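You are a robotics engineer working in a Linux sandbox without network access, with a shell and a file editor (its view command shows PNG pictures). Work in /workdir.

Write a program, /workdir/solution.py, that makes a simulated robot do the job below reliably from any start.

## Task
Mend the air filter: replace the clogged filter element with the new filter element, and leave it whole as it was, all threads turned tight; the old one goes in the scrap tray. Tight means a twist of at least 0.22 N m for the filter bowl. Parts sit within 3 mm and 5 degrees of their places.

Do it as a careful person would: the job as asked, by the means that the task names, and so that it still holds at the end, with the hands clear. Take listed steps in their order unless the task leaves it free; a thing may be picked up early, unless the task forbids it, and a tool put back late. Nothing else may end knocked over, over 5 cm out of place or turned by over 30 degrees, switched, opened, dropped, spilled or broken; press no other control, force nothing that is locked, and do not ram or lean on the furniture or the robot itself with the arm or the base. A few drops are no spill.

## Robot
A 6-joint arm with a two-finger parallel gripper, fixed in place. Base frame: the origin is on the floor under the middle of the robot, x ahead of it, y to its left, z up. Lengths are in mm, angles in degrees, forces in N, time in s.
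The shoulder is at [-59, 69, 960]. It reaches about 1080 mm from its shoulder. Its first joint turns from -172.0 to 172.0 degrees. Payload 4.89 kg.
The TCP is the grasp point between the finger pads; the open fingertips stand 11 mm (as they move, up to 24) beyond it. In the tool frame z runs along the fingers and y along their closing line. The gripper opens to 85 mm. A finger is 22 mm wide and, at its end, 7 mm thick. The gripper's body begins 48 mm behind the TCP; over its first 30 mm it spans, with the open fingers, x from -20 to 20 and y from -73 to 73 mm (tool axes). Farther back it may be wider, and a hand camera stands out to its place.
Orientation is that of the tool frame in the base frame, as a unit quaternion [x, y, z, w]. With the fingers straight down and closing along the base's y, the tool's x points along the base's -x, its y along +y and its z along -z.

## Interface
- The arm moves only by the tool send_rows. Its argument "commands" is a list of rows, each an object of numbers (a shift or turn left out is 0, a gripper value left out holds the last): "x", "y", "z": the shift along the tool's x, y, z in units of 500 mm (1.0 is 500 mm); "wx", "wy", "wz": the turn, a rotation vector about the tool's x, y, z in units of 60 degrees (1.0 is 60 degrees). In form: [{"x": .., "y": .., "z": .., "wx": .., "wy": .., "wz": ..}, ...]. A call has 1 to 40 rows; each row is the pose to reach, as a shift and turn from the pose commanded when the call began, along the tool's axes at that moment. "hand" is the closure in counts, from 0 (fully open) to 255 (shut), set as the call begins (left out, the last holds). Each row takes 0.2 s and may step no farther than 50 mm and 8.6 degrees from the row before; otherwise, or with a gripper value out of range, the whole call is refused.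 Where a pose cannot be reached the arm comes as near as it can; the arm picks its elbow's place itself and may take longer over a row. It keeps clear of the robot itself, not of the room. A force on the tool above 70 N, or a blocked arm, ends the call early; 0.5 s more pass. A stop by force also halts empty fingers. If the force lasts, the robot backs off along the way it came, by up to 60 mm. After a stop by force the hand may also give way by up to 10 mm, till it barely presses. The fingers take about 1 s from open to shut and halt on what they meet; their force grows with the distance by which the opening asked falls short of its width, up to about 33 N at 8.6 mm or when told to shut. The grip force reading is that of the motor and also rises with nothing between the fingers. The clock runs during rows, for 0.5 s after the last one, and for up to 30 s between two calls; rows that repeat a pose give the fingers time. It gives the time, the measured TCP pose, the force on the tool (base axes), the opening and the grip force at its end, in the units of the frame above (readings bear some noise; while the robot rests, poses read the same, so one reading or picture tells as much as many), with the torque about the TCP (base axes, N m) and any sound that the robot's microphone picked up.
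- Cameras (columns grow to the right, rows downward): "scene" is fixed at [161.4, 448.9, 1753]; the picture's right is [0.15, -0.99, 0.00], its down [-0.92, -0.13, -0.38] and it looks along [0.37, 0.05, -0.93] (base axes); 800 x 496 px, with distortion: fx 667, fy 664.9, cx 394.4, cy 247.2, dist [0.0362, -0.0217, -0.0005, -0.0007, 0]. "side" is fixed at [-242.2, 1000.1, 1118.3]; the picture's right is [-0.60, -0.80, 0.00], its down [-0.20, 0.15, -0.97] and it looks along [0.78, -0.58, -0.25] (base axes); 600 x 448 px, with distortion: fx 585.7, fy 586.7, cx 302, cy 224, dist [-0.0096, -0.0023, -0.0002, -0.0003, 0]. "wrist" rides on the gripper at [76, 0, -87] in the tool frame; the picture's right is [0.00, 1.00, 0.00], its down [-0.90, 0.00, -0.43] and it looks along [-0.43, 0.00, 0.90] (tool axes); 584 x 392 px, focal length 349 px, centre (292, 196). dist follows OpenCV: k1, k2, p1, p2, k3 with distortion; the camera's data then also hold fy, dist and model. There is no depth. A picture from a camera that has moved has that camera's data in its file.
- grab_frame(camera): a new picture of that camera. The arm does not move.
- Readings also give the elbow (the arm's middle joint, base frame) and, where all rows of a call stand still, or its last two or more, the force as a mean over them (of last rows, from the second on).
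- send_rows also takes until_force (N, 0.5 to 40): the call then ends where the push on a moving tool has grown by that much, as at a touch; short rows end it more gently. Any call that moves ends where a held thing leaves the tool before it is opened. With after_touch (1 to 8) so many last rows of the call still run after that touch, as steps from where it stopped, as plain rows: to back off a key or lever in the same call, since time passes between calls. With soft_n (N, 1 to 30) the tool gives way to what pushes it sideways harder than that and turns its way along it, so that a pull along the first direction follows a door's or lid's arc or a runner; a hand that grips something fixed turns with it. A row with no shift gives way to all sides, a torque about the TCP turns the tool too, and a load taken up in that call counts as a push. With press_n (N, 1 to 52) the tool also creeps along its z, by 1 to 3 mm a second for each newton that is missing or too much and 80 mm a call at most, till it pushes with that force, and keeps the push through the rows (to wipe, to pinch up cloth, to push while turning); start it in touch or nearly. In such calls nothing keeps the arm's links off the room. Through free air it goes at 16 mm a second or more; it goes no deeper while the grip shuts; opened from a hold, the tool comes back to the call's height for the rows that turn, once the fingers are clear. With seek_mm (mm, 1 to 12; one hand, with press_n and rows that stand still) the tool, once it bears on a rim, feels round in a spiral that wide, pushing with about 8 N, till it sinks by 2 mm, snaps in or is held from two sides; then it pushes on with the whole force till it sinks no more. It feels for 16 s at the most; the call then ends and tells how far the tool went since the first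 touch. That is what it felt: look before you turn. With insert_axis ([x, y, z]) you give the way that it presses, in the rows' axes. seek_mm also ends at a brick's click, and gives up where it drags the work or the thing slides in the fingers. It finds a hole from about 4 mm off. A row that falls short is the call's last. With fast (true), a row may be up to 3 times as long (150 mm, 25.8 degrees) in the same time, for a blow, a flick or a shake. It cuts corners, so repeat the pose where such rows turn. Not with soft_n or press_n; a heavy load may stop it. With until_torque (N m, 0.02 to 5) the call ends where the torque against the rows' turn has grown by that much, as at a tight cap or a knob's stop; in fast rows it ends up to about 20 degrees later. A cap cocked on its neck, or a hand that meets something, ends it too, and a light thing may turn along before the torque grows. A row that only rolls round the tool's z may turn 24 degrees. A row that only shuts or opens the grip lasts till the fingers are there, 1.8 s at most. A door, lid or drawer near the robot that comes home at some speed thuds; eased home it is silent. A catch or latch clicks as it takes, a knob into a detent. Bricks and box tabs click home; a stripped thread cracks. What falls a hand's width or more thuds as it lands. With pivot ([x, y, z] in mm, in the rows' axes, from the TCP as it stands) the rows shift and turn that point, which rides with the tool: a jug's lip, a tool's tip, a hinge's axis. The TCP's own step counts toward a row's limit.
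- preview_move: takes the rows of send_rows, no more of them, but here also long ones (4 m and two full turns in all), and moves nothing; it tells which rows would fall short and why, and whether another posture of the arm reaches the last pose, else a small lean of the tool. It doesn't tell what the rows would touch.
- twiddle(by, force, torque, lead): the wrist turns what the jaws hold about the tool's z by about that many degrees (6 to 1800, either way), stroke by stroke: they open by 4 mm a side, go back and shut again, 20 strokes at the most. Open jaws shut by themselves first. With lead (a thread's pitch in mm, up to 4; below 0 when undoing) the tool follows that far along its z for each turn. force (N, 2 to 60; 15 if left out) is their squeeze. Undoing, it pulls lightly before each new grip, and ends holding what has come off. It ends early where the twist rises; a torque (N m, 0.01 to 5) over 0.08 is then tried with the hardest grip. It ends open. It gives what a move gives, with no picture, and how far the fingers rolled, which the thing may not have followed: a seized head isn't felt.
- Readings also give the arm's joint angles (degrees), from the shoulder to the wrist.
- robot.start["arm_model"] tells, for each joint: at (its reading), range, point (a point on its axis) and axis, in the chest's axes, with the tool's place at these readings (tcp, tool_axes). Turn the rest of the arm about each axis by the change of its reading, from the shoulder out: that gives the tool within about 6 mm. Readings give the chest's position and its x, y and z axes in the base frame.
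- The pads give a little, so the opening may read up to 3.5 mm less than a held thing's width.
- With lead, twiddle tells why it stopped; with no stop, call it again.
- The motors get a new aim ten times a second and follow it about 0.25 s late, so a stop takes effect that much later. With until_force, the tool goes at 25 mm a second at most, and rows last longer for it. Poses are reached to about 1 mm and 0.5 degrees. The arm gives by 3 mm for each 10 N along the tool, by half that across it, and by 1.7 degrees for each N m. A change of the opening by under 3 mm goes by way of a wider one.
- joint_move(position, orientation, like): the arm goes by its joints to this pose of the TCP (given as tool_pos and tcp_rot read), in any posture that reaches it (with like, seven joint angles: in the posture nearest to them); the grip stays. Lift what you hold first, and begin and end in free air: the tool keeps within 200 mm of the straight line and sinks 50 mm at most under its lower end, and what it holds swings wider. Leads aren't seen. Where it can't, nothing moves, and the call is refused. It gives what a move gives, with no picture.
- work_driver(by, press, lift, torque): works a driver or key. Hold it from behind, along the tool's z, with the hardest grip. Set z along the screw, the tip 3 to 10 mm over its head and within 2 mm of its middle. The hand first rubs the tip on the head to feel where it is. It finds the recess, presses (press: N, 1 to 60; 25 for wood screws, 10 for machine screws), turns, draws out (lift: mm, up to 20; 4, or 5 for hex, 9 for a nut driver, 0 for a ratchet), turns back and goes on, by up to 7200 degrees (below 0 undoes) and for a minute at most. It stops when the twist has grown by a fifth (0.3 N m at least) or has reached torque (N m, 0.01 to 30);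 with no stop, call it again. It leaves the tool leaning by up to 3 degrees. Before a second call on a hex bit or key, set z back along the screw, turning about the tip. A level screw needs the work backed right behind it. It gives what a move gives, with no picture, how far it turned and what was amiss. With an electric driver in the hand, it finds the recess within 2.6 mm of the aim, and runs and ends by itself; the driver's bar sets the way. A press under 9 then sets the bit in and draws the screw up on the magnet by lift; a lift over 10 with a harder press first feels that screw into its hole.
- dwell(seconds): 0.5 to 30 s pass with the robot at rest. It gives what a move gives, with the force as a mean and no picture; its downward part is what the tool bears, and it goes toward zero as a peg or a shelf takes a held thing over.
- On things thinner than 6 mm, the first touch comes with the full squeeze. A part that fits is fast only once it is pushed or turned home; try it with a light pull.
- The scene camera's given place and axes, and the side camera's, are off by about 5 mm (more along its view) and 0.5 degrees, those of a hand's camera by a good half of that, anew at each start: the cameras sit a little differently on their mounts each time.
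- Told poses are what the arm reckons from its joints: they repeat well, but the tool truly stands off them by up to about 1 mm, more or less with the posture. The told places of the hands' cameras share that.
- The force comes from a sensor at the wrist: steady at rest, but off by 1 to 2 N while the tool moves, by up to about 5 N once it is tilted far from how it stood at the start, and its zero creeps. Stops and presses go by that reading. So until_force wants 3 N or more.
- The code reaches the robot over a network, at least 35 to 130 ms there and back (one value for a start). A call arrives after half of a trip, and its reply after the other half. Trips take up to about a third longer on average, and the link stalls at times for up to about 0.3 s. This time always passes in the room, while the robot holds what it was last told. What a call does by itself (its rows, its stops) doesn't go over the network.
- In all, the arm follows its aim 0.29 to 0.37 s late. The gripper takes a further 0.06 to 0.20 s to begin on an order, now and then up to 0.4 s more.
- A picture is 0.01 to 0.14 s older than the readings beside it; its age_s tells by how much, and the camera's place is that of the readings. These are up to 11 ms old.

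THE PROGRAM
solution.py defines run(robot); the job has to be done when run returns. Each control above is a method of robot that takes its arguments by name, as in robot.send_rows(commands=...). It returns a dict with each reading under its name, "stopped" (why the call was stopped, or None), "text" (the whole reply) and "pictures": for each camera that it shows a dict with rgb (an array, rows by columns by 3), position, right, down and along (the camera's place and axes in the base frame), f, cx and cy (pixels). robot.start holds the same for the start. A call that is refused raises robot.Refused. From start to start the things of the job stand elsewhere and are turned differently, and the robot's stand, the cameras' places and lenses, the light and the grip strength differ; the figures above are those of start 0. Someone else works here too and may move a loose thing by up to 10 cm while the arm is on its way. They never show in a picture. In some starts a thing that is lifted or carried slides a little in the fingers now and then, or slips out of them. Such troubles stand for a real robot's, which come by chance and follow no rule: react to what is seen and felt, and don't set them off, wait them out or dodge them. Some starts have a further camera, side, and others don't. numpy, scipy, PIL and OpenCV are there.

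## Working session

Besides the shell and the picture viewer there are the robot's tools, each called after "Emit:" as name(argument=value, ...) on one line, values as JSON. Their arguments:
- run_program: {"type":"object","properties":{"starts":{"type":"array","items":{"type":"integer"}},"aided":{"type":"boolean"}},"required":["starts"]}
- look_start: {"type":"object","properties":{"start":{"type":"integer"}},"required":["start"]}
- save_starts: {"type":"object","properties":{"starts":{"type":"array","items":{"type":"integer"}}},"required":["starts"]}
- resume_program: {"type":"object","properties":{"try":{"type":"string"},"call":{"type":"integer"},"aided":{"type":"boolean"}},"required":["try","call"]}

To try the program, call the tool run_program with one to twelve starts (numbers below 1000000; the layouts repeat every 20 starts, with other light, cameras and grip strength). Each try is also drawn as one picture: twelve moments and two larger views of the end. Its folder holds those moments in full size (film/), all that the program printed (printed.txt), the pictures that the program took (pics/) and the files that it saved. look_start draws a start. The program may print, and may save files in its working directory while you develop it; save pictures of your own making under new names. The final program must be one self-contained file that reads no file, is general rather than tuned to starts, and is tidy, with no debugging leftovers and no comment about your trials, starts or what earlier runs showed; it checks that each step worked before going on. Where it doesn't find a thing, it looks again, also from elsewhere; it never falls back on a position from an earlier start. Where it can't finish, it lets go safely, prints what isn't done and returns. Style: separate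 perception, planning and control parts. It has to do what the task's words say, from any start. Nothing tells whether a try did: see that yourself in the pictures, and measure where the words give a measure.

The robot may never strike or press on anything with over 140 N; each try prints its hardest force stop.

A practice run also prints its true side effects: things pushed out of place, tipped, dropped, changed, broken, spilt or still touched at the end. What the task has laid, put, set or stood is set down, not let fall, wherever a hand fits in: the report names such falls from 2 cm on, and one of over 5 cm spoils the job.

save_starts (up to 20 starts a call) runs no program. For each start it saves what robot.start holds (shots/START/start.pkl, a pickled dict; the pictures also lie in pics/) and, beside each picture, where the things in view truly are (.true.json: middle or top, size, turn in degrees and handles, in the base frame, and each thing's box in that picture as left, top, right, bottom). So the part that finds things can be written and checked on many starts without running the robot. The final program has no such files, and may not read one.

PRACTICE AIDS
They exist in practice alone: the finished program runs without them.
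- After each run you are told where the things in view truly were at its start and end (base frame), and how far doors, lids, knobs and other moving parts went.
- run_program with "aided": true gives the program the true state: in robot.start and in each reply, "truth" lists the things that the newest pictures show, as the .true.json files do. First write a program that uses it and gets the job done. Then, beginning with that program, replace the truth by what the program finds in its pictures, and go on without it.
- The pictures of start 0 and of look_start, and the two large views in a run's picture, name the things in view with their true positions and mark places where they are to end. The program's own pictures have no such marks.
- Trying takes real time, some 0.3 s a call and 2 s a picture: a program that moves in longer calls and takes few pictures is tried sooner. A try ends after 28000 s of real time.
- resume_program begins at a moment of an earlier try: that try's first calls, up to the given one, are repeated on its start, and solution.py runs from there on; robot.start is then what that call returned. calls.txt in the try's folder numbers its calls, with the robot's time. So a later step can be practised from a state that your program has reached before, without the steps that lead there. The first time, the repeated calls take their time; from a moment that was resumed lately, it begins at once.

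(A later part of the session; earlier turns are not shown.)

```bash
cd /workdir && cat src/d_plan.py src/e_arm.py
```

```text
# ----------------------------------------------------------------------------
# Planning: places of things in, poses of the hand out
# ----------------------------------------------------------------------------

CAMERA = np.array([76.0, 0.0, -87.0])
PAD = 13.0
GRIP_HEIGHT = {BOWL: 43.0, CLOGGED: 27.0, NEW: 30.0}
WIDTH = {BOWL: 49.0, CLOGGED: 30.0, NEW: 30.0}
LEANS = (0, 8, 16, 24, 32)
NEAR, FAR = 230.0, 450.0


@dataclass
class Hand:
    """A pose of the tool."""
    position: np.ndarray
    rotation: Rotation

    @property
    def fingers(self):
        return self.rotation.apply(UP)

    def shifted(self, shift):
        return Hand(self.position + shift, self.rotation)

    def backed(self, distance):
        return self.shifted(-distance * self.fingers)

    def at_least(self, z):
        return self.shifted(max(z - self.position[2], 0.0) * UP)

    def to_world(self, pose):
        return Pose(self.rotation.apply(pose.foot) + self.position, self.rotation.apply(pose.axis))

    def to_local(self, pose):
        back = self.rotation.inv()
        return Pose(back.apply(pose.foot - self.position), back.apply(pose.axis))


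@dataclass
class Grip:
    """A way to hold a part: the poses of the hand and of the part, and its width between the pads."""
    hand: Hand
    part: Pose
    width: float


def about_z(angle):
    return Rotation.from_euler("z", angle, degrees=True)


def facing(heading, lean=0.0):
    """Fingers down and the camera looking towards the heading; a lean swings the fingertips that way."""
    return about_z(heading) * Rotation.from_euler("y", 180.0 - lean, degrees=True)


class Reach:
    """What the arm can do, from the lengths of its links."""

    LINKS, SIDESTEP, WRIST, HAND = 817.0, 134.0, 100.0, 242.0

    def __init__(self, start):
        self.shoulder = np.add(start["chest position"], start["arm_model"]["point"][0])

    def outward(self, position, fingers=-UP):
        """The heading of the plane in which the arm lies."""
        wrist = position - self.HAND * fingers - self.shoulder
        return heading_of(wrist) - np.degrees(np.arcsin(self.SIDESTEP / max(np.hypot(*wrist[:2]), self.SIDESTEP)))

    def rolled(self, position, fingers, roll):
        """The hand's pose with the last joint at this angle."""
        x = unit(np.cross(level(self.outward(position, fingers) + 90), fingers))
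        return Hand(position, Rotation.from_matrix(np.stack([x, np.cross(fingers, x), fingers], 1)) * about_z(roll))

    def roll(self, hand):
        """The angle of the last joint."""
        unrolled = self.rolled(hand.position, hand.fingers, 0.0)
        return float((unrolled.rotation.inv() * hand.rotation).as_rotvec(degrees=True)[2])

    def allows(self, hand):
        heading = self.outward(hand.position, hand.fingers)
        forearm_end = (self.rolled(hand.position, hand.fingers, 0.0).rotation.apply([self.WRIST, 0, -self.HAND])
                       + hand.position - self.shoulder - self.SIDESTEP * level(heading + 90))
        return (np.linalg.norm(forearm_end) < 0.975 * self.LINKS and forearm_end @ level(heading) > 120
                and abs(heading) < 165 and abs(self.roll(hand)) < 155)

    def drawn_in(self, hand):
        """The pose, brought nearer to the robot as far as it takes to reach it."""
        inward = -level(self.outward(hand.position, hand.fingers))
        nearer = (hand.shifted(distance * inward) for distance in range(0, 300, 10))
        return next((option for option in nearer if self.allows(option)), hand)

    def path(self, start, goal, step):
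        """Poses along a straight line, on which the last joint never passes its stop."""
        swing = turn_between(start.fingers, goal.fingers).as_rotvec()
        rolls = self.roll(start), self.roll(goal)
        count = int(np.linalg.norm(goal.position - start.position) / step) + 1
        while True:
            poses = [self.rolled(start.position + share * (goal.position - start.position),
                                 Rotation.from_rotvec(share * swing).apply(start.fingers),
                                 rolls[0] + share * (rolls[1] - rolls[0])) for share in np.linspace(0, 1, count + 1)]
            turn = np.degrees(max((a.rotation.inv() * b.rotation).magnitude() for a, b in zip(poses, poses[1:])))
            if turn < 7.5 or count > 200:
                return poses[1:]
            count = int(count * turn / 7.5) + 1


class Site:
    """What is known of the work place.

    head is the middle of the top of the filter's head, places holds the parts that
    are not in the hand, and mounted names those of them that are fixed on the head.
    """

    def __init__(self, head):
        self.head = head
        self.mounted = {POST, CLOGGED, BOWL}
        self.places = {POST: self.seat(POST), CLOGGED: self.seat(CLOGGED), BOWL: Pose(head, UP)}
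        self.scrap_tray = self.free_spot = None

    @property
    def bench(self):
        return self.head[2] - HEAD_TOP

    def on_bench(self, point):
        return at_height(point, self.bench)

    def seat(self, shape):
        """Where a part comes to rest when it is put on the head."""
        return Pose(self.head + SEAT[shape] * UP, UP)

    def lying(self, shape, point, heading):
        return Pose(self.on_bench(point) + shape.radius * UP - shape.height / 2 * level(heading), level(heading))

    def resting(self, shape, point):
        """The ways in which a part may rest at a point: standing, as high as on the head, and lying."""
        raised = [Pose(at_height(point, self.seat(shape).foot[2] - 3 * (shape is BOWL)), UP)]
        if shape is POST:
            return [raised]
        return [[Pose(self.on_bench(point) + TRAY_FLOOR / 2 * UP, UP)], raised,
                [self.lying(shape, point, heading) for heading in range(0, 360 if shape is BOWL else 180, 20)]]

    def at_seat_height(self, shape, pose):
        return not pose.lying and -4 < pose.foot[2] - self.head[2] < SEAT[shape] + 3.5

    def is_seated(self, shape):
        pose = self.places.get(shape)
        return pose is not None and self.at_seat_height(shape, pose) and apart(pose.foot, self.head) < 3

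    def is_scrapped(self, shape):
        pose = self.places.get(shape)
        return (None not in (pose, self.scrap_tray) and pose.foot[2] < self.bench + TRAY_FLOOR + 4
                and self.scrap_tray.inside_by(pose.foot) > 15)

    def note(self, shape, pose):
        """Keep a sighting. A mounted part tells whether the whole filter has been shifted."""
        self.places[shape] = pose
        if not self.at_seat_height(shape, pose):
            self.mounted.discard(shape)
        if shape in self.mounted and apart(pose.foot, self.head) > 1.5:
            self.head = at_height(pose.foot, self.head[2])
        for part in self.mounted:
            self.places[part] = Pose(at_height(self.head, self.places[part].foot[2]), UP)
        return self.places[shape]

    def forget(self, shape):
        self.mounted.discard(shape)
        self.places.pop(shape, None)

    def obstacles(self):
        """Upright cylinders round the things: middle of the top, radius."""
        return [(self.head, 60.0)] + [
            (pose.along(shape.height / 2) + shape.radius * UP, 0.6 * shape.height) if pose.lying
            else (pose.along(shape.height), shape.radius) for shape, pose in self.places.items()]

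    def top(self, near=None):
        """The height of the tallest thing, of all or of those near a point."""
        return max([self.bench + TRAY_RIM] + [top[2] for top, radius in self.obstacles()
                                              if near is None or apart(top, near) < radius + 50])

    def clearance(self, grip):
        """The least gap between balls that cover the open hand and the things that are not right under it."""
        span = grip.width / 2 + 15
        balls = np.array([(0, -span, 8, 13), (0, span, 8, 13), (0, -span - 8, -16, 13), (0, span + 8, -16, 13),
                          (0, -50, -55, 24), (0, 50, -55, 24), (0, 0, -85, 38), (*CAMERA, 30), (0, 0, -150, 45)])
        middles = grip.hand.rotation.apply(balls[:, :3]) + grip.hand.position
        gaps = [np.hypot(np.maximum(np.hypot(*(middles - top)[:, :2].T) - radius, 0),
                         np.maximum(middles[:, 2] - top[2], 0)) - balls[:, 3]
                for top, radius in self.obstacles() if apart(top, grip.hand.position) > 22]
        return float(np.min(gaps, initial=100.0))


class Planner:
    """Chooses views, grips and places within the arm's reach and clear of the things on the bench."""

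    def __init__(self, reach, site):
        self.reach, self.site = reach, site

    def view(self, point, distance, slant, roll=0.0):
        """A pose from which the camera sees a point at this slant to the fingers, or None."""
        seen_at = CAMERA + distance * np.array([-np.sin(np.radians(slant)), 0.0, np.cos(np.radians(slant))])
        rotations = (facing(self.reach.outward(point), lean) * about_z(roll) for lean in LEANS)
        hands = (Hand(point - rotation.apply(seen_at), rotation) for rotation in rotations)
        return next((hand for hand in hands if self.reach.allows(hand)), None)

    def views_round(self, bowl):
        """Poses from which the bowl shows how the camera sits on the hand."""
        tip = bowl.along(BOWL.height)
        heading = self.reach.outward(tip)
        hands = [Hand(tip, facing(heading + turn, lean)).backed(distance)
                 for turn, lean, distance in ((0, 0, 120), (0, 30, 45), (0, -20, 45), (-110, 0, 45), (110, 0, 45))]
        return [hand for hand in hands if self.reach.allows(hand)]

    def sweep(self, first, steps):
        """Points of the bench to look at, from the first one on, to either side round the robot."""
        offset = first - self.reach.shoulder
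        radius = np.hypot(*offset[:2])
        for side in sorted(range(-steps, steps + 1), key=abs):
            direction = level(heading_of(offset) + np.degrees(side * 240 / radius))
            for distance in (radius, radius - 140):
                yield self.site.on_bench(self.reach.shoulder + distance * direction)

    def _cost(self, grip):
        if not all(map(self.reach.allows, (grip.hand, grip.hand.shifted(130 * UP)))):
            return np.inf
        lean = np.degrees(np.arccos(np.clip(-grip.hand.fingers[2], -1, 1)))
        overhang = max(-grip.hand.fingers @ level(self.reach.outward(grip.hand.position)), 0.0)
        return abs(self.reach.roll(grip.hand)) / 20 + lean / 3 + 30 * overhang - min(self.site.clearance(grip), 15)

    def _best(self, grips):
        """The reachable grip with the most room and the least lean, roll and overhang to the back, or None."""
        grip = min(grips, key=self._cost)
        return grip if np.isfinite(self._cost(grip)) else None

    def grip_standing(self, shape, pose):
        """From above, with the fingertips higher than the rim of a tray."""
        heading = self.reach.outward(pose.foot)
        pad = pose.along(GRIP_HEIGHT[shape])
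        pad[2] = max(pad[2], self.site.bench + TRAY_RIM + 14)
        return self._best(Grip(Hand(pad + 11 * np.sin(np.radians(lean)) * UP, facing(heading + turn, lean)).backed(PAD),
                               pose, WIDTH[shape]) for turn in range(-135, 136, 15) for lean in LEANS)

    def grip_lying(self, shape, pose):
        """From above: the bowl across its glass, an element by its ends, which reach higher than a tray's rim."""
        heading, pad, width = heading_of(pose.axis), pose.along(GRIP_HEIGHT[BOWL]), WIDTH[BOWL]
        if shape is not BOWL:
            heading, width = heading + 90, shape.height
            pad = at_height(pose.along(width / 2), self.site.bench + TRAY_RIM + 12)
        return self._best(Grip(Hand(pad, facing(heading + turn, lean)).backed(PAD), pose, width)
                          for turn in (0, 180) for lean in (-16, -8, 0, 8, 16))

    def grip_to_raise(self, shape, pose):
        """Aslant over the top of a lying part, so that the hand is still above it once it is upright."""
        def grip(part):
            pad = part.along(min(GRIP_HEIGHT[shape], 0.6 * shape.height))
            pad[2] = max(pad[2], self.site.bench + 19)
            return Grip(Hand(pad, facing(heading_of(part.axis), -55)).backed(PAD), part, WIDTH[shape])

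        return self._best(map(grip, shape.ways_round(pose)))

    def lying_place(self, shape, spot):
        """How to lay a part down at a spot, so that it can be raised from there."""
        def cost(pose):
            grip = self.grip_to_raise(shape, pose)
            return self._cost(grip) if grip else np.inf

        return min((self.site.lying(shape, spot, self.reach.outward(spot) + turn)
                    for turn in (-90, 90, -120, 120)), key=cost)

    def placing(self, shape, held, hand, target):
        """The hand's pose that puts the held part at the target, or None."""
        axis, middle = hand.to_world(held).axis, shape.height / 2
        if target.lying:
            turns = [about_z(heading_of(way.axis) - heading_of(axis)) for way in shape.ways_round(target)]
        else:
            turns = [about_z(angle) * turn_between(axis, target.axis) for angle in range(0, 360, 15)]
        rotations = [turn * hand.rotation for turn in turns]
        grip = self._best(Grip(Hand(target.along(middle) - rotation.apply(held.along(middle)), rotation),
                               target, WIDTH[shape]) for rotation in rotations)
        return grip and grip.hand

    def free_spot(self, pictures):
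        """A spot of bare bench near the filter, with room all round, or None."""
        plan = Plan(pictures, self.site.on_bench(self.site.head), 360, 4.0)
        room = plan.room()
        distance = np.linalg.norm((plan.points - self.site.head)[..., :2], axis=-1)
        merit = np.where((room > 55) & (distance > 150), np.minimum(room, 100) - 0.3 * distance, -np.inf)
        spots = plan.points.reshape(-1, 3)[np.argsort(-merit, axis=None)[:np.isfinite(merit).sum():5]]
        return next((spot for spot in spots if self.reach.allows(self.reach.rolled(spot + 260 * UP, -UP, 0))), None)


# ----------------------------------------------------------------------------
# Control: moving the arm, and the steps of the job
# ----------------------------------------------------------------------------

class Setback(Exception):
    """A step did not work out; it may be tried again."""


class Arm:
    """The robot's moves and readings, and what the hand holds."""

    def __init__(self, robot, reach):
        self.robot, self.reach = robot, reach
        self.mount = np.zeros(6)
        self.shape = self.held = self.width = None
        self._read(robot.start)

    def _read(self, reply):
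        self.hand = Hand(np.array(reply["tool_pos"], float), Rotation.from_quat(reply["tcp_rot"]))
        self.opening = reply["gripper_width"]
        self.twist = -float(np.dot(reply["torque"], self.hand.fingers))

    def _send(self, steps, **options):
        """Run (shift, turn) steps in the tool's axes; tells whether something stopped them."""
        rows = [dict(zip(("x", "y", "z", "wx", "wy", "wz"), np.r_[np.divide(shift, 500), np.divide(turn, 60)].tolist()))
                for shift, turn in steps]
        try:
            reply = self.robot.send_rows(commands=rows, **options)
        except self.robot.Refused as refusal:
            raise Setback(f"a move was refused ({refusal})") from None
        self._read(reply)
        if self.has_lost_hold():
            raise Setback(f"the {self.shape.name} has slipped out of the fingers")
        return bool(reply["stopped"])

    def _follow(self, goal, step, **options):
        while True:
            poses = self.reach.path(self.hand, goal, step)
            part = (poses + poses[-1:])[:40]
            back = self.hand.rotation.inv()
            steps = [(back.apply(pose.position - self.hand.position), (back * pose.rotation).as_rotvec(degrees=True))
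                     for pose in part]
            if self._send(steps, **options):
                return True
            if np.linalg.norm(self.hand.position - part[-1].position) > 8:
                raise Setback("the arm fell short of a pose")
            if len(poses) <= 40:
                return False

    def move(self, goal, step=35.0):
        if self._follow(goal, step):
            raise Setback("the arm was stopped on its way")

    def settle(self, goal):
        """Move, and take up what error is left."""
        self.move(goal)
        if np.linalg.norm(self.hand.position - goal.position) > 0.3:
            self.move(goal)

    def feel(self, goal, force, step):
        """Move until the push on the hand has grown by this force; tells whether it did."""
        return self._follow(goal, step, until_force=force)

    def screw(self, angle, pitch=0.0, **options):
        """Roll the hand about its axis, following a right-hand thread; tells whether something stopped it."""
        pieces = int(abs(angle) / 150) + 1
        shares = np.linspace(0, angle / pieces, int(abs(angle) / pieces / (8 if pitch else 20)) + 2)[1:]
        steps = [(share * pitch / 360 * UP, share * UP) for share in [*shares, shares[-1]]]
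        return any(self._send(steps, **options) for _ in range(pieces))

    def wait(self, seconds):
        self._read(self.robot.dwell(seconds=seconds))

    def open(self, opening=85.0):
        self.shape = self.held = self.width = None
        if abs(opening - self.opening) > 4:
            self._send([(0 * UP, 0 * UP)] * 3, hand=int(np.clip(3 * (85 - opening), 0, 255)))

    def close(self, width):
        """Shut the fingers on something this wide."""
        self._send([(0 * UP, 0 * UP)] * 5, hand=255)
        if not width - 5 < self.opening < width + 4:
            missed = self.opening
            self.open()
            raise Setback(f"the fingers shut to {missed:.0f} mm instead of {width:.0f} mm")

    def hold(self, shape, pose):
        self.shape, self.held, self.width = shape, self.hand.to_local(pose), self.opening

    def holds_from_above(self):
        return self.held.tilt > 135

    def has_lost_hold(self):
        return self.shape is not None and self.opening < self.width - 8

    def hang(self):
        """How far from the TCP the fingertips or the held part reach."""
        return float(np.linalg.norm(part_block(self.shape, self.held), axis=1).max()) if self.shape else 27.0

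    def look(self, past_held=True):
        """A picture of the hand's camera, blind to the fingers and, if so asked, to what they hold."""
        blind = [self.hand.rotation.apply(block) + self.hand.position for block in finger_blocks(self.opening)]
        if self.shape and past_held:
            blind.append(part_block(self.shape, self.hand.to_world(self.held)))
        return Picture(self.robot.grab_frame(camera="wrist")["pictures"]["wrist"], self.mount, blind)
```

```bash
cd /workdir && cat src/f_job.py; cat dev/wrap.py; cat dev/build.sh
```

```text
class Job:
    """The steps of the job. Each looks before it acts, and checks its result."""

    USUAL_BENCH = 740.0
    HOVER = 60.0
    STROKE_END = 140.0
    TIGHT = 0.35
    SETBACKS = 14

    def __init__(self, robot):
        self.robot = robot
        self.reach = Reach(robot.start)
        self.arm = Arm(robot, self.reach)
        self.planner = Planner(self.reach, None)
        self.calibrated = self.tight = self.checked = False
        self.fallen = None
        self.assume(self.first_guess())

    def assume(self, head):
        self.site = self.planner.site = Site(head)

    def first_guess(self):
        """Where to look first: at the bowl or the scrap tray if a fixed camera shows one, else ahead of the hand."""
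        pictures = [Picture(data) for name, data in self.robot.start["pictures"].items() if name != "wrist"]
        middle = at_height(self.reach.shoulder, self.USUAL_BENCH + HEAD_TOP)
        for picture in pictures:
            bowl = find_part(picture, BOWL, [Pose(middle + rise * UP, UP) for rise in (-40, 0, 40)], 1000, 15.0)
            if bowl:
                return bowl.foot
        tray = find_tray(pictures, "red", middle - HEAD_TOP * UP, 1000) if pictures else None
        if tray:
            return at_height(tray.middle, middle[2])
        return middle + 650 * level(heading_of(self.arm.hand.position - middle))

    # Getting about and finding things

    def travel(self, goal):
        """Go up, across and down again, clear of the things on the bench."""
        arm = self.arm
        distance = apart(arm.hand.position, goal.position)
        if distance > 10 or (goal.rotation.inv() * arm.hand.rotation).magnitude() > 0.3:
            clear = self.site.top() + 15 + arm.hang()
            route = [arm.hand.at_least(clear), goal.at_least(clear)]
            if distance > 300:
                route[1:1] = [hand.at_least(self.site.bench + 330) for hand in (arm.hand, goal)]
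            for hand in route:
                if np.linalg.norm(hand.position - arm.hand.position) > 2 or hand is route[-1]:
                    arm.move(self.reach.drawn_in(hand))
        if goal.position[2] > arm.hand.position[2] + 2:
            arm.move(goal, 20.0)
        elif np.linalg.norm(goal.position - arm.hand.position) > 2 and arm.feel(goal, 8, 10.0):
            raise Setback("something is in the hand's way")

    def look_at(self, point, distance, roll=0.0):
        """A picture of a point, or None where the arm can't bring the camera there."""
        hand = self.planner.view(point, distance, 14 if self.arm.shape or distance > NEAR else 20, roll)
        if hand is None:
            return None
        self.travel(hand)
        if not self.arm.shape:
            self.arm.open()
        return self.arm.look()

    def overviews(self, first, steps=2):
        for point in self.planner.sweep(first, steps):
            picture = self.look_at(point, FAR)
            if picture:
                yield point, picture

    def spot(self, shape, picture, radius):
        """Find a part near the place where it was last seen, or None."""
        pose = picture and find_part(picture, shape, [self.site.places[shape]], radius, 2.0 * (shape is not POST))
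        return pose and self.site.note(shape, pose)

    def search(self, shape, first):
        """Look from one place after another, till two views agree on where the part is."""
        for point, picture in self.overviews(first):
            for guesses in self.site.resting(shape, point):
                for pose in find_parts(picture, shape, guesses, 340):
                    second = self.look_at(self.site.on_bench(pose.foot), FAR, roll=70)
                    pose = second and refine([picture, second], shape, pose, (3, 3, 2), 12.0 * pose.lying)
                    if pose and pose.score >= SURE:
                        return self.site.note(shape, pose)
        raise Setback(f"the {shape.name} is nowhere to be seen")

    def locate(self, shape):
        known = self.site.places.get(shape)
        if known is None:
            return self.search(shape, self.site.head)
        picture = self.look_at(known.along(shape.height / 2), NEAR)
        return self.spot(shape, picture, 130) or self.search(shape, known.foot)

    def locate_scrap_tray(self):
        known = self.site.scrap_tray
        picture = known and self.look_at(known.middle, NEAR)
        tray = picture and find_tray([picture], "red", known.middle, 30)
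        if not tray or apart(tray.middle, known.middle) > 15:
            trays = (find_tray([picture], "red", point, 300)
                     for point, picture in self.overviews(known.middle if known else self.site.head))
            tray = next((tray for tray in trays if tray and tray.score > 0.6), None)
        if tray is None:
            raise Setback("the scrap tray is nowhere to be seen")
        self.site.scrap_tray = tray
        return tray

    def locate_free_spot(self):
        pictures = []
        for _, picture in self.overviews(self.site.head, 1):
            pictures.append(picture)
            self.site.free_spot = self.planner.free_spot(pictures) if len(pictures) > 1 else None
            if self.site.free_spot is not None:
                return self.site.free_spot
        raise Setback("there is no free spot on the bench")

    # Handling parts

    def enclose(self, shape, plan_grip):
        """Bring the open fingers round a part, looking again on the way, for it may have been moved."""
        arm, pose, shift = self.arm, self.site.places[shape], np.inf
        for _ in range(4):
            grip = plan_grip(shape, pose)
            if grip is None:
                raise Setback(f"the {shape.name} is out of reach")
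            self.travel(grip.hand.backed(self.HOVER))
            if shift < 10:
                break
            arm.open(grip.width + 32)
            seen = self.spot(shape, arm.look(), 110)
            if seen is None:
                raise Setback(f"the {shape.name} is no longer where it was")
            pose, shift = seen, seen.distance(pose)
        else:
            raise Setback(f"the {shape.name} does not keep still")
        arm.settle(grip.hand.backed(self.HOVER))
        blocked = arm.feel(grip.hand, 6, 8.0)
        seen = self.spot(shape, arm.look(), 15)
        if blocked or seen is None or seen.distance(pose) > 4:
            arm.move(grip.hand.backed(self.HOVER), 15.0)
            raise Setback(f"the fingers did not get round the {shape.name}")
        return grip

    def pull(self):
        """Lift a little with a light pull; tells whether the part came along."""
        start = self.arm.hand
        if self.arm.feel(start.shifted(8 * UP), 5 + 5 * (self.arm.shape is not BOWL), 1.5):
            self.arm.move(start)
            return False
        return True

    def take(self, shape, plan_grip):
        """Pick a part up, unscrewing it if it is the bowl on its thread."""
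        grip = self.enclose(shape, plan_grip)
        if shape is BOWL and self.site.is_seated(BOWL):
            self.unscrew(grip.part.foot[2])
        else:
            self.arm.close(grip.width)
            self.arm.hold(shape, grip.part)
            if not self.pull():
                raise Setback(f"the {shape.name} is stuck")
        self.site.forget(shape)

    def check_hold(self):
        """Measure anew how the part sits in the hand, and tell where it is."""
        arm = self.arm
        expected = arm.hand.to_world(arm.held)
        pose = find_held(arm.look(past_held=False), arm.shape, expected, arm.hand) or expected
        arm.hold(arm.shape, pose)
        return pose

    def set_down(self, target):
        """Lower the held part till it rests at the target, and let go of it."""
        arm, shape = self.arm, self.arm.shape
        lift = (self.site.top(target.foot) + 15 - part_block(shape, target)[:, 2].min()) * UP
        for measured in (False, True):
            if measured:
                self.check_hold()
            hand = self.planner.placing(shape, arm.held, arm.hand, target)
            if hand is None:
                raise Setback(f"the place for the {shape.name} is out of reach")
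            self.travel(hand.shifted(lift))
        arm.settle(hand.shifted(lift))
        arm.feel(hand.shifted(-12 * UP), 4.5, 2.5)
        rest = self.check_hold()
        miss = (rest.along(shape.height / 2) - target.along(shape.height / 2))[2]
        if abs(miss) > 3.5:
            arm.move(hand.shifted(lift), 10.0)
            raise Setback(f"the {shape.name} stopped {miss:+.0f} mm from its place")
        arm.open(arm.width + 28)
        self.site.note(shape, rest)

    def put_aside(self):
        """Set the held part down on the bare bench."""
        spot = self.locate_free_spot() if self.site.free_spot is None else self.site.free_spot
        self.site.free_spot = None
        if self.arm.holds_from_above():
            self.set_down(Pose(spot, UP))
        else:
            self.set_down(self.planner.lying_place(self.arm.shape, spot))

    def fetch(self, shape):
        """Get a part into the hand so that it can be set down upright. A fallen one is first laid out for that."""
        if self.arm.shape is shape and self.arm.holds_from_above():
            return
        if self.arm.shape:
            self.put_aside()
        if not self.locate(shape).lying:
            self.take(shape, self.planner.grip_standing)
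            return
        self.locate_free_spot()
        self.locate(shape)
        self.take(shape, self.planner.grip_lying)
        self.put_aside()
        self.take(shape, self.planner.grip_to_raise)

    # Working the thread

    def regrip(self, roll, height):
        """Take the bowl, whose foot is at this height, with the wrist wound back to roll; tells the idle twist."""
        arm, bowl = self.arm, Pose(at_height(self.site.head, height), UP)
        arm.open(WIDTH[BOWL] + 19)
        arm.screw(roll - self.reach.roll(arm.hand))
        arm.settle(self.reach.rolled(bowl.along(GRIP_HEIGHT[BOWL] + PAD), -UP, roll))
        idle = arm.twist
        arm.close(WIDTH[BOWL])
        arm.hold(BOWL, bowl)
        return idle

    def unscrew(self, height):
        self.tight = False
        for _ in range(8):
            self.regrip(self.STROKE_END, height)
            if self.arm.screw(-2 * self.STROKE_END, PITCH, until_torque=0.8):
                raise Setback("the bowl does not turn")
            if self.pull():
                return
            height = min(height + 2 * self.STROKE_END * PITCH / 360, self.site.seat(BOWL).foot[2])
        raise Setback("the bowl does not come off its thread")

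    def nip_up(self, idle, limit):
        """Turn on in small steps till the twist reaches the limit, or for 24 degrees; tells the twist."""
        for _ in range(8):
            self.arm.screw(3, PITCH)
            if self.arm.twist - idle >= limit:
                break
        return self.arm.twist - idle

    def screw_home(self, height):
        """Screw the bowl down; tells whether it got tight, rather than jamming high up on its thread."""
        arm, twist = self.arm, 0.0
        while height > self.site.head[2] - 4:
            idle = self.regrip(-self.STROKE_END, max(height, self.site.head[2]))
            if twist > 0.15 or arm.screw(2 * self.STROKE_END, PITCH, until_torque=0.12):
                height -= (self.reach.roll(arm.hand) + self.STROKE_END) * PITCH / 360
                if height > self.site.head[2] + 3.5 and self.nip_up(idle, 0.2) >= 0.2:
                    return False
                twist = self.nip_up(idle, self.TIGHT)
                if twist >= 0.85 * self.TIGHT:
                    print(f"The bowl is tight at {twist:.2f} N m.")
                    return True
                height -= 0.2
            else:
                height -= 2 * self.STROKE_END * PITCH / 360
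        raise Setback("the bowl turns without getting tight")

    # The steps

    def find_filter(self):
        """Find the bowl, and learn from it how the camera sits on the hand."""
        arm = self.arm
        arm.move(arm.hand.at_least(self.site.bench + 340))
        for point, picture in self.overviews(self.site.head, 6):
            guesses = [Pose(point + (HEAD_TOP + rise) * UP, UP) for rise in (-30, 0, 30)]
            rough = find_part(picture, BOWL, guesses, 340, 12.0)
            if rough is None:
                continue
            self.assume(rough.foot)
            pictures = []
            for hand in self.planner.views_round(rough):
                self.travel(hand)
                pictures.append(arm.look())
            bowl, mount = calibrate(pictures, rough)
            if bowl is None:
                raise Setback("the views of the bowl do not agree")
            arm.mount, self.calibrated = mount, True
            self.assume(bowl.foot)
            return
        raise Setback("the filter is nowhere to be seen")

    def find_supplies(self):
        self.locate_free_spot()
        self.search(NEW, self.site.head)
        self.locate_scrap_tray()

    def pick_up_fallen(self):
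        self.fetch(self.fallen)
        self.fallen = None

    def take_off_bowl(self):
        self.fetch(BOWL)
        self.put_aside()

    def scrap_old_element(self):
        self.fetch(CLOGGED)
        self.set_down(Pose(self.locate_scrap_tray().middle + TRAY_FLOOR * UP, UP))
        self.locate(CLOGGED)
        if not self.site.is_scrapped(CLOGGED):
            raise Setback("the clogged element is not in the scrap tray")

    def mount_part(self, shape, onto):
        self.fetch(shape)
        self.locate(onto)
        if onto not in self.site.mounted:
            raise Setback(f"the {onto.name} is not in its place")
        self.set_down(self.site.seat(shape))
        self.locate(shape)
        if not self.site.is_seated(shape):
            raise Setback(f"the {shape.name} does not sit on the filter's head")
        self.site.mounted.add(shape)

    def tighten_bowl(self):
        self.locate(BOWL)
        home = self.screw_home(self.enclose(BOWL, self.planner.grip_standing).part.foot[2])
        self.arm.open()
        self.tight = home and self.locate(BOWL).foot[2] < self.site.head[2] + 3
        if not self.tight:
            self.fetch(BOWL)
            raise Setback("the bowl jammed before it was home")

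    def check_scrap(self):
        self.locate_scrap_tray()
        self.locate(CLOGGED)
        self.checked = self.site.is_scrapped(CLOGGED)

    def open_steps(self):
        """What is still to be done, in order, each with the way to do it."""
        site = self.site
        steps = [
            ("find the filter", self.calibrated, self.find_filter),
            ("find the new element and the scrap tray", site.scrap_tray, self.find_supplies),
            ("pick up what has fallen", self.fallen is None, self.pick_up_fallen),
            ("take off the bowl", NEW in site.mounted or not site.is_seated(BOWL), self.take_off_bowl),
            ("put the clogged element in the scrap tray", site.is_scrapped(CLOGGED), self.scrap_old_element),
            ("fit the new element", NEW in site.mounted, lambda: self.mount_part(NEW, POST)),
            ("put the bowl back on", {NEW, BOWL} <= site.mounted, lambda: self.mount_part(BOWL, NEW)),
            ("screw the bowl tight", self.tight, self.tighten_bowl),
            ("check the scrap tray", self.checked, self.check_scrap)]
        return [(name, action) for name, done, action in steps if not done]

    def recover(self):
        """After a setback: note what has fallen, and let go of what has not been lifted."""
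        arm = self.arm
        if arm.has_lost_hold():
            self.fallen = arm.shape
            self.site.forget(arm.shape)
            self.site.note(arm.shape, Pose(self.site.on_bench(arm.hand.position), UP))
            arm.open()
            arm.wait(4)
        elif arm.shape in self.site.places:
            arm.open()

    def let_go(self):
        """Set down what is held, if need be right below the hand, and lift the hand clear."""
        arm = self.arm
        with suppress(Setback):
            if arm.shape:
                self.put_aside()
        with suppress(Setback):
            if arm.shape:
                arm.feel(Hand(self.site.on_bench(arm.hand.position), arm.hand.rotation), 4.5, 3.0)
        with suppress(Setback):
            arm.open()
            arm.move(self.reach.drawn_in(arm.hand.at_least(self.site.top() + 100)))

    def do(self):
        setbacks = 0
        while self.open_steps() and setbacks < self.SETBACKS:
            name, action = self.open_steps()[0]
            print(f"Next: {name}.")
            try:
                action()
            except Setback as setback:
                print(f"Setback: {setback}.")
                setbacks += 1
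                with suppress(Setback):
                    self.recover()
        left = [name for name, _ in self.open_steps()]
        self.let_go()
        print(f"Not done: {'; '.join(left)}." if left else "The air filter is mended.")


def run(robot):
    Job(robot).do()


# ---- development wrapper ----
import pickle, time, traceback
FAULT = None
_plain_run = run
class Proxy:
    def __init__(s, robot):
        s.r, s.start, s.Refused, s.L, s.f, s.job, s.last = robot, robot.start, robot.Refused, [], open('trace.txt', 'w'), None, robot.start
    def w(s, *a):
        print(*a, file=s.f, flush=True)
    def where(s):
        return '/'.join(f.name for f in traceback.extract_stack()[:-2] if f.name[0] not in '_<' and f.name not in ('run', 'do', 'main', 'where'))[-70:]
    def send_rows(s, **k):
        r = s.last = s.r.send_rows(**k)
        ex = [t for t in r['text'].split('\n') if t.split(':')[0] not in ('clock','tool_pos','tcp_rot','force','torque','gripper_width','finger_force','joint angles','elbow','chest position','chest axes',"joints allow a turn about the tool's z of",'mean force')]
        s.w(f"{r['clock']:.0f} {s.where()} n={len(k['commands'])} p={r['tool_pos']} j6={r['joint angles'][6]} F={r['force']} Tz={r['torque'][2]} w={r['gripper_width']} {[e[:70] for e in ex] or ''}")
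        return r
    def dwell(s, **k):
        s.last = s.r.dwell(**k); return s.last
    def grab_frame(s, **k):
        r = s.r.grab_frame(**k); p = dict(r['pictures']['wrist']); p['rgb'] = cv2.imencode('.png', p['rgb'])[1]
        a = s.job.arm
        s.L.append(dict(tag=s.where(), pic=p, truth=r.get('truth', []), pos=s.last['tool_pos'], rot=s.last['tcp_rot'], w=s.last['gripper_width'], mount=a.mount.copy(), head=s.job.site.head.copy(), held=a.shape and (a.shape.name, a.held.foot, a.held.axis)))
        s.T = {t['name']: t for t in r.get('truth', []) if 'centre' in t}
        s.w(f"PIC {len(s.L) - 1} {s.where()}", {n[:3] + n[7]: (t['centre'], t.get('tilt')) for n, t in s.T.items() if 'element' in n or 'bowl' in n})
        return r
def run(robot):
    np.set_printoptions(precision=1, suppress=True)
    P = Proxy(robot); G = globals(); P.T = {}
    def logged(name):
        fn = G[name]
        def g(*a, **k):
            t = time.process_time(); out = fn(*a, **k)
            shape = next((x for x in a if isinstance(x, Shape)), BOWL); t = time.process_time() - t
            one = out[0] if name == 'calibrate' else out
            if name == 'find_tray': P.w('   ', name, out); return out
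            if name == 'calibrate': P.w('    mount', None if out[1] is None else np.round(out[1], 2).tolist())
            if name == 'find_parts' and a[3] == 18: return out
            for p in (one if isinstance(one, list) else [one]) or [None]:
                if p is None: P.w(f'    {name} {shape.name}: None {t:.1f}s'); continue
                tr = P.T.get({BOWL: 'filter bowl', NEW: 'new filter element', CLOGGED: 'clogged filter element'}.get(shape))
                err = p.along(shape.height / 2) - tr['centre'] if tr else ''
                P.w(f'    {name} {shape.name}: foot {p.foot} tilt {p.tilt:.1f} score {p.score:.2f} err {err} {t:.1f}s')
            return out
        G[name] = g
    for n in ('find_parts', 'find_held', 'calibrate', 'find_tray'): logged(n)
    def pr(*a):
        P.w('##', *a)
        if not a[0].startswith('Next'): __import__('builtins').print(*a)
    G['print'] = lambda *a, **k: __import__('builtins').print(*a, **k) if k else pr(*a)
    try:
        job = P.job = Job(P)
        if FAULT: FAULT(job, P)
        job.do()
    finally:
        pickle.dump(P.L, open('log.pkl', 'wb'))
#!/bin/bash
cd /workdir; cat src/[a-f]_*.py > final.py
if [ "$1" = dev ]; then cat final.py dev/wrap.py $2 > solution.py; else cp final.py solution.py; fi
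python3 -m py_compile solution.py && wc -l solution.py; python3 -m pyflakes final.py 2>/dev/null; awk 'length>120{print FILENAME": "FNR" too long"}' final.py
```

```bash
cd /workdir && ls runs | tail -5; grep -vE "^[0-9]+ " runs/011_start25/trace.txt | sed -E "s/^(PIC [0-9]+ [^ ]*) .*/\1/" | cut -c1-170; cat dev/ev7.py; cat dev/lib.py; cat dev/data.py
```

```text
010_start16
010_start17
010_start18
010_start19
011_start25
    find_parts bowl: foot [535.9 542.7 790.4] tilt 0.0 score 0.68 err  8.1s
    find_parts bowl: foot [546.6 517.5 772.7] tilt 0.0 score 0.60 err  8.1s
## Next: find the filter.
PIC 0 find_filter/overviews/look_at/look
    find_parts bowl: foot [544.9 559.8 792.4] tilt 0.0 score 0.80 err [ 4.9  4.8 -7.7] 1.5s
PIC 1 find_filter/look
PIC 2 find_filter/look
PIC 3 find_filter/look
PIC 4 find_filter/look
PIC 5 find_filter/look
    find_parts bowl: foot [544.2 558.7 794.6] tilt 0.0 score 0.80 err [ 4.2  3.7 -5.5] 0.1s
    find_parts bowl: foot [544.  558.5 800.7] tilt 0.0 score 0.81 err [4.  3.5 0.6] 0.1s
    find_parts bowl: foot [543.4 557.4 794.8] tilt 0.0 score 0.58 err [ 3.4  2.4 -5.4] 0.1s
    find_parts bowl: foot [541.8 550.5 797.8] tilt 0.0 score 0.73 err [ 1.8 -4.5 -2.3] 0.1s
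    find_parts bowl: foot [536.2 557.2 798.1] tilt 0.0 score 0.76 err [-3.8  2.2 -2. ] 0.1s
    mount [-0.2, -3.86, -4.1, -0.12, 0.01, -0.42]
    calibrate bowl: foot [540.3 555.  799.8] tilt 0.0 score 0.80 err [ 0.3 -0.  -0.3] 0.8s
## Next: find the new element and the scrap tray.
PIC 6 find_supplies/locate_free_spot/overviews/look_at/look
PIC 7 find_supplies/locate_free_spot/overviews/look_at/look
PIC 8 find_supplies/search/overviews/look_at/look
    find_parts new element: foot [630.9 740.7 743.3] tilt 0.0 score 0.72 err [-0.1  2.7 -0.7] 1.7s
PIC 9 find_supplies/search/look_at/look
PIC 10 find_supplies/locate_scrap_tray/overviews/look_at/look
    find_tray Tray(middle=array([465.3, 720. , 739.8]), heading=90, score=0.9959942102432251)
## Next: take off the bowl.
PIC 11 take_off_bowl/fetch/locate/look_at/look
    find_parts bowl: foot [540.7 555.7 797.6] tilt 0.0 score 0.82 err [ 0.7  0.7 -2.5] 0.3s
PIC 12 take_off_bowl/fetch/take/enclose/look
    find_parts bowl: foot [540.2 555.  798.9] tilt 0.0 score 0.84 err [ 0.2  0.  -1.3] 0.3s
PIC 13 take_off_bowl/fetch/take/enclose/look
    find_parts bowl: foot [539.8 554.7 800. ] tilt 0.0 score 0.82 err [-0.2 -0.3 -0.1] 0.1s
PIC 14 take_off_bowl/put_aside/set_down/check_hold/look
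    find_held bowl: foot [538.7 394.7 776.3] tilt 0.4 score 0.88 err [-0.5 -0.5  0.2] 0.5s
PIC 15 take_off_bowl/put_aside/set_down/check_hold/look
    find_held bowl: foot [539.4 395.2 739.9] tilt 0.2 score 0.81 err [-0.5  0.2 -0.3] 0.5s
## Next: put the clogged element in the scrap tray.
PIC 16 scrap_old_element/fetch/locate/look_at/look
    find_parts clogged element: foot [540.7 555.6 807.1] tilt 0.0 score 0.54 err [ 0.7  0.6 -2.9] 0.4s
PIC 17 scrap_old_element/fetch/take/enclose/look
    find_parts clogged element: foot [540.3 555.3 808.5] tilt 0.0 score 0.63 err [ 0.3  0.3 -1.5] 0.3s
PIC 18 scrap_old_element/fetch/take/enclose/look
    find_parts clogged element: foot [539.9 555.  809.4] tilt 0.0 score 0.74 err [-0.1 -0.  -0.6] 0.1s
PIC 19 scrap_old_element/locate_scrap_tray/look_at/look
    find_tray Tray(middle=array([465.3, 720. , 739.8]), heading=90, score=0.9690543413162231)
PIC 20 scrap_old_element/set_down/check_hold/look
    find_held clogged element: foot [465.1 719.8 775.8] tilt 0.4 score 0.67 err [ 0.1 -0.4 -0.2] 0.5s
PIC 21 scrap_old_element/set_down/check_hold/look
    find_held clogged element: foot [465.6 720.1 743.9] tilt 0.3 score 0.62 err [-0.5  0.  -0.1] 0.5s
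PIC 22 scrap_old_element/locate/look_at/look
    find_parts clogged element: foot [465.8 720.1 743.1] tilt 0.3 score 0.64 err [-0.2  0.  -0.9] 0.6s
## Next: fit the new element.
PIC 23 mount_part/fetch/locate/look_at/look
    find_parts new element: foot [630.9 737.8 745.2] tilt 0.0 score 0.65 err [-0.1 -0.2  1.2] 0.3s
PIC 24 mount_part/fetch/take/enclose/look
    find_parts new element: foot [630.6 737.6 744.9] tilt 0.0 score 0.75 err [-0.4 -0.4  0.9] 0.4s
PIC 25 mount_part/fetch/take/enclose/look
    find_parts new element: foot [631.1 738.1 743.7] tilt 0.0 score 0.74 err [ 0.1  0.1 -0.3] 0.1s
PIC 26 mount_part/locate/look_at/look
    find_parts post: foot [540.2 554.8 799.8] tilt 0.0 score 0.92 err  0.4s
PIC 27 mount_part/set_down/check_hold/look
    find_held new element: foot [540.1 554.3 856.9] tilt 0.6 score 0.72 err [ 0.2  0.5 -0.1] 0.5s
PIC 28 mount_part/set_down/check_hold/look
    find_held new element: foot [540.1 554.9 809.5] tilt 0.1 score 0.71 err [ 0.1 -0.  -0.5] 0.4s
PIC 29 mount_part/locate/look_at/look
    find_parts new element: foot [541.2 555.4 806.1] tilt 0.1 score 0.59 err [ 1.2  0.4 -3.9] 0.7s
## Next: put the bowl back on.
PIC 30 mount_part/fetch/locate/look_at/look
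    find_parts bowl: foot [539.9 395.7 737.6] tilt 0.2 score 0.81 err [ 0.   0.7 -2.6] 0.2s
PIC 31 mount_part/fetch/take/enclose/look
    find_parts bowl: foot [539.7 395.6 738.9] tilt 0.2 score 0.79 err [-0.2  0.6 -1.3] 0.2s
PIC 32 mount_part/fetch/take/enclose/look
    find_parts bowl: foot [539.4 395.3 739.7] tilt 0.2 score 0.72 err [-0.5  0.2 -0.4] 0.1s
PIC 33 mount_part/locate/look_at/look
    find_parts new element: foot [540.9 555.2 806. ] tilt 0.0 score 0.56 err [ 0.9  0.2 -4. ] 0.6s
PIC 34 mount_part/set_down/check_hold/look
    find_held bowl: foot [539.8 554.6 862.4] tilt 0.7 score 0.84 err [-0.7 -0.5  0.3] 0.5s
PIC 35 mount_part/set_down/check_hold/look
    find_held bowl: foot [539.9 555.1 805.7] tilt 0.2 score 0.84 err [ 0.   0.1 -0.5] 0.6s
PIC 36 mount_part/locate/look_at/look
    find_parts bowl: foot [540.5 555.4 803.4] tilt 0.2 score 0.83 err [ 0.6  0.4 -2.7] 0.2s
## Next: screw the bowl tight.
PIC 37 tighten_bowl/locate/look_at/look
    find_parts bowl: foot [540.8 555.5 803.4] tilt 0.2 score 0.84 err [ 0.9  0.6 -2.7] 0.2s
PIC 38 tighten_bowl/enclose/look
    find_parts bowl: foot [540.4 554.9 804.9] tilt 0.0 score 0.84 err [ 0.4 -0.1 -1.3] 0.3s
PIC 39 tighten_bowl/enclose/look
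    find_parts bowl: foot [540. 555. 806.] tilt 0.0 score 0.80 err [ 0.  -0.  -0.1] 0.1s
## The bowl is tight at 0.35 N m.
PIC 40 tighten_bowl/locate/look_at/look
    find_parts bowl: foot [540.7 555.6 797.9] tilt 0.0 score 0.83 err [ 0.7  0.6 -2.3] 0.3s
## Next: check the scrap tray.
PIC 41 check_scrap/locate_scrap_tray/look_at/look
    find_tray Tray(middle=array([465.3, 723. , 739.8]), heading=90, score=0.8854213356971741)
PIC 42 check_scrap/locate/look_at/look
    find_parts clogged element: foot [466.  720.4 743.4] tilt 0.3 score 0.68 err [-0.   0.3 -0.6] 0.6s
## The air filter is mended.
exec(open('/workdir/dev/lib.py').read())
from multiprocessing import Pool
cv2.setNumThreads(1)
np.set_printoptions(precision=1,suppress=True,linewidth=200)
CASES=[('overview',BOWL),('cal',BOWL),('bowl_hover',BOWL),('bowl2_high',BOWL),('bowl2_hover',BOWL),('bowl2_around',BOWL),('old_high',CLOGGED),('old_hover',CLOGGED),('old_around',CLOGGED),('overview',NEW),('new_high',NEW),('new_hover',NEW),('new_around',NEW),('new_done',NEW),('post',POST)]
M=pickle.load(open('/workdir/dev/mounts.pkl','rb'))
def one(s):
    L=load(run_of(s)); out={}
    for tag,S in CASES:
        l=get(L,tag,0 if tag=='cal' else -1); P=tp(l,S); pic=pic_of(l,M[s])
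        if P is None: continue
        p=refine([pic],S,P,(3,3,3)); out[tag,S.name]=(np.linalg.norm(pic.eye-P.along(S.height)),p.foot[2]-P.foot[2],p.score)
    return out
if __name__=='__main__':
    with Pool(2) as P: R=P.map(one,range(20))
    for k in R[0]:
        A=np.array([r[k] for r in R if k in r]); print(k,'dist %.0f dz mean %.1f sd %.1f range %.1f %.1f score %.2f'%(A[:,0].mean(),A[:,1].mean(),A[:,1].std(),A[:,1].min(),A[:,1].max(),A[:,2].mean()))
import sys,time; sys.path.insert(0,'/workdir/dev')
for f in ('a_head','b_see','c_find','d_plan'): exec(open(f'/workdir/src/{f}.py').read())
from data import *
def pic_of(l,m=None):
    R=Rotation.from_quat(l['rot']); return Picture(l['pic'],m,[R.apply(b)+l['pos'] for b in finger_blocks(l['w'])])
def tp(l,S):
    n={BOWL:'filter bowl',NEW:'new filter element',CLOGGED:'clogged filter element',POST:'filter stand'}[S]
    if n not in l['T']: return None
    return Pose(np.array(l['T'][n]['centre'],float)-[0,0,{BOWL:47,POST:-8}.get(S,20)],UP)
def draw(pic,shape,pose,S=2,half=(110,130)):
    im=cv2.resize((255*np.clip(pic.rgb*0.7,0,1)**0.7*(0.6+0.4*pic.clear[...,None])).astype(np.uint8),None,fx=S,fy=S,interpolation=cv2.INTER_CUBIC)
    if pose is None: return cv2.resize(im,(2*half[0]*S,2*half[1]*S))
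    pts,n,f,w=find_edges(pic,shape,pose,2.5); uv=pic.project(pose.to_world(pts))
    for a,b,c in zip(uv,f,w):
        cv2.circle(im,tuple(np.round((a+.5)*S-.5).astype(int)),1,(0,255,0) if c>.5 and np.linalg.norm(a-b)<1 else (255,0,0),-1)
    c=np.round(pic.project(pose.along(shape.height*.6))*S).astype(int); hx,hy=half[0]*S,half[1]*S
    x0=int(np.clip(c[0]-hx,0,im.shape[1]-2*hx)); y0=int(np.clip(c[1]-hy,0,im.shape[0]-2*hy))
    return im[y0:y0+2*hy,x0:x0+2*hx]
def classes(pic):
    C=pic.colours; pal=dict(dark=(60,60,60),pale=(255,255,255),brown=(130,50,0),brass=(255,255,0),red=(255,0,0),blue=(0,0,255),wood=(0,110,0))
    return (np.clip(sum(C[k][...,None]*np.array(v) for k,v in pal.items()),0,255)*(0.4+0.6*pic.clear[...,None])).astype(np.uint8)
import pickle,glob,cv2,numpy as np
def load(d):
    L=pickle.load(open(d+'/log.pkl','rb'))
    for l in L:
        l['pic']['rgb']=cv2.imdecode(l['pic']['rgb'],1)
        l['T']={}
        for t in l.get('truth',[]):
            if 'centre' in t or t['name'] not in l['T']: l['T'][t['name']]=t
    return L
def run_of(s): return sorted(glob.glob(f'/workdir/runs/00[89]_start{s}')+glob.glob(f'/workdir/runs/010_start{s}'))[0]
def get(L,tag,k=0): return [l for l in L if l['tag']==tag][k]
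def sheet(ims,cols,out='/workdir/pics/m.png',scale=1):
    ims=[cv2.resize(np.ascontiguousarray(i),None,fx=scale,fy=scale,interpolation=cv2.INTER_CUBIC if scale>1 else cv2.INTER_AREA) for i in ims]
    h=max(i.shape[0] for i in ims); w=max(i.shape[1] for i in ims)
    ims=[cv2.copyMakeBorder(i,0,h-i.shape[0],0,w-i.shape[1],0) for i in ims]
    while len(ims)%cols: ims.append(np.zeros_like(ims[0]))
    cv2.imwrite(out,np.vstack([np.hstack(ims[i:i+cols]) for i in range(0,len(ims),cols)])[...,::-1])
```

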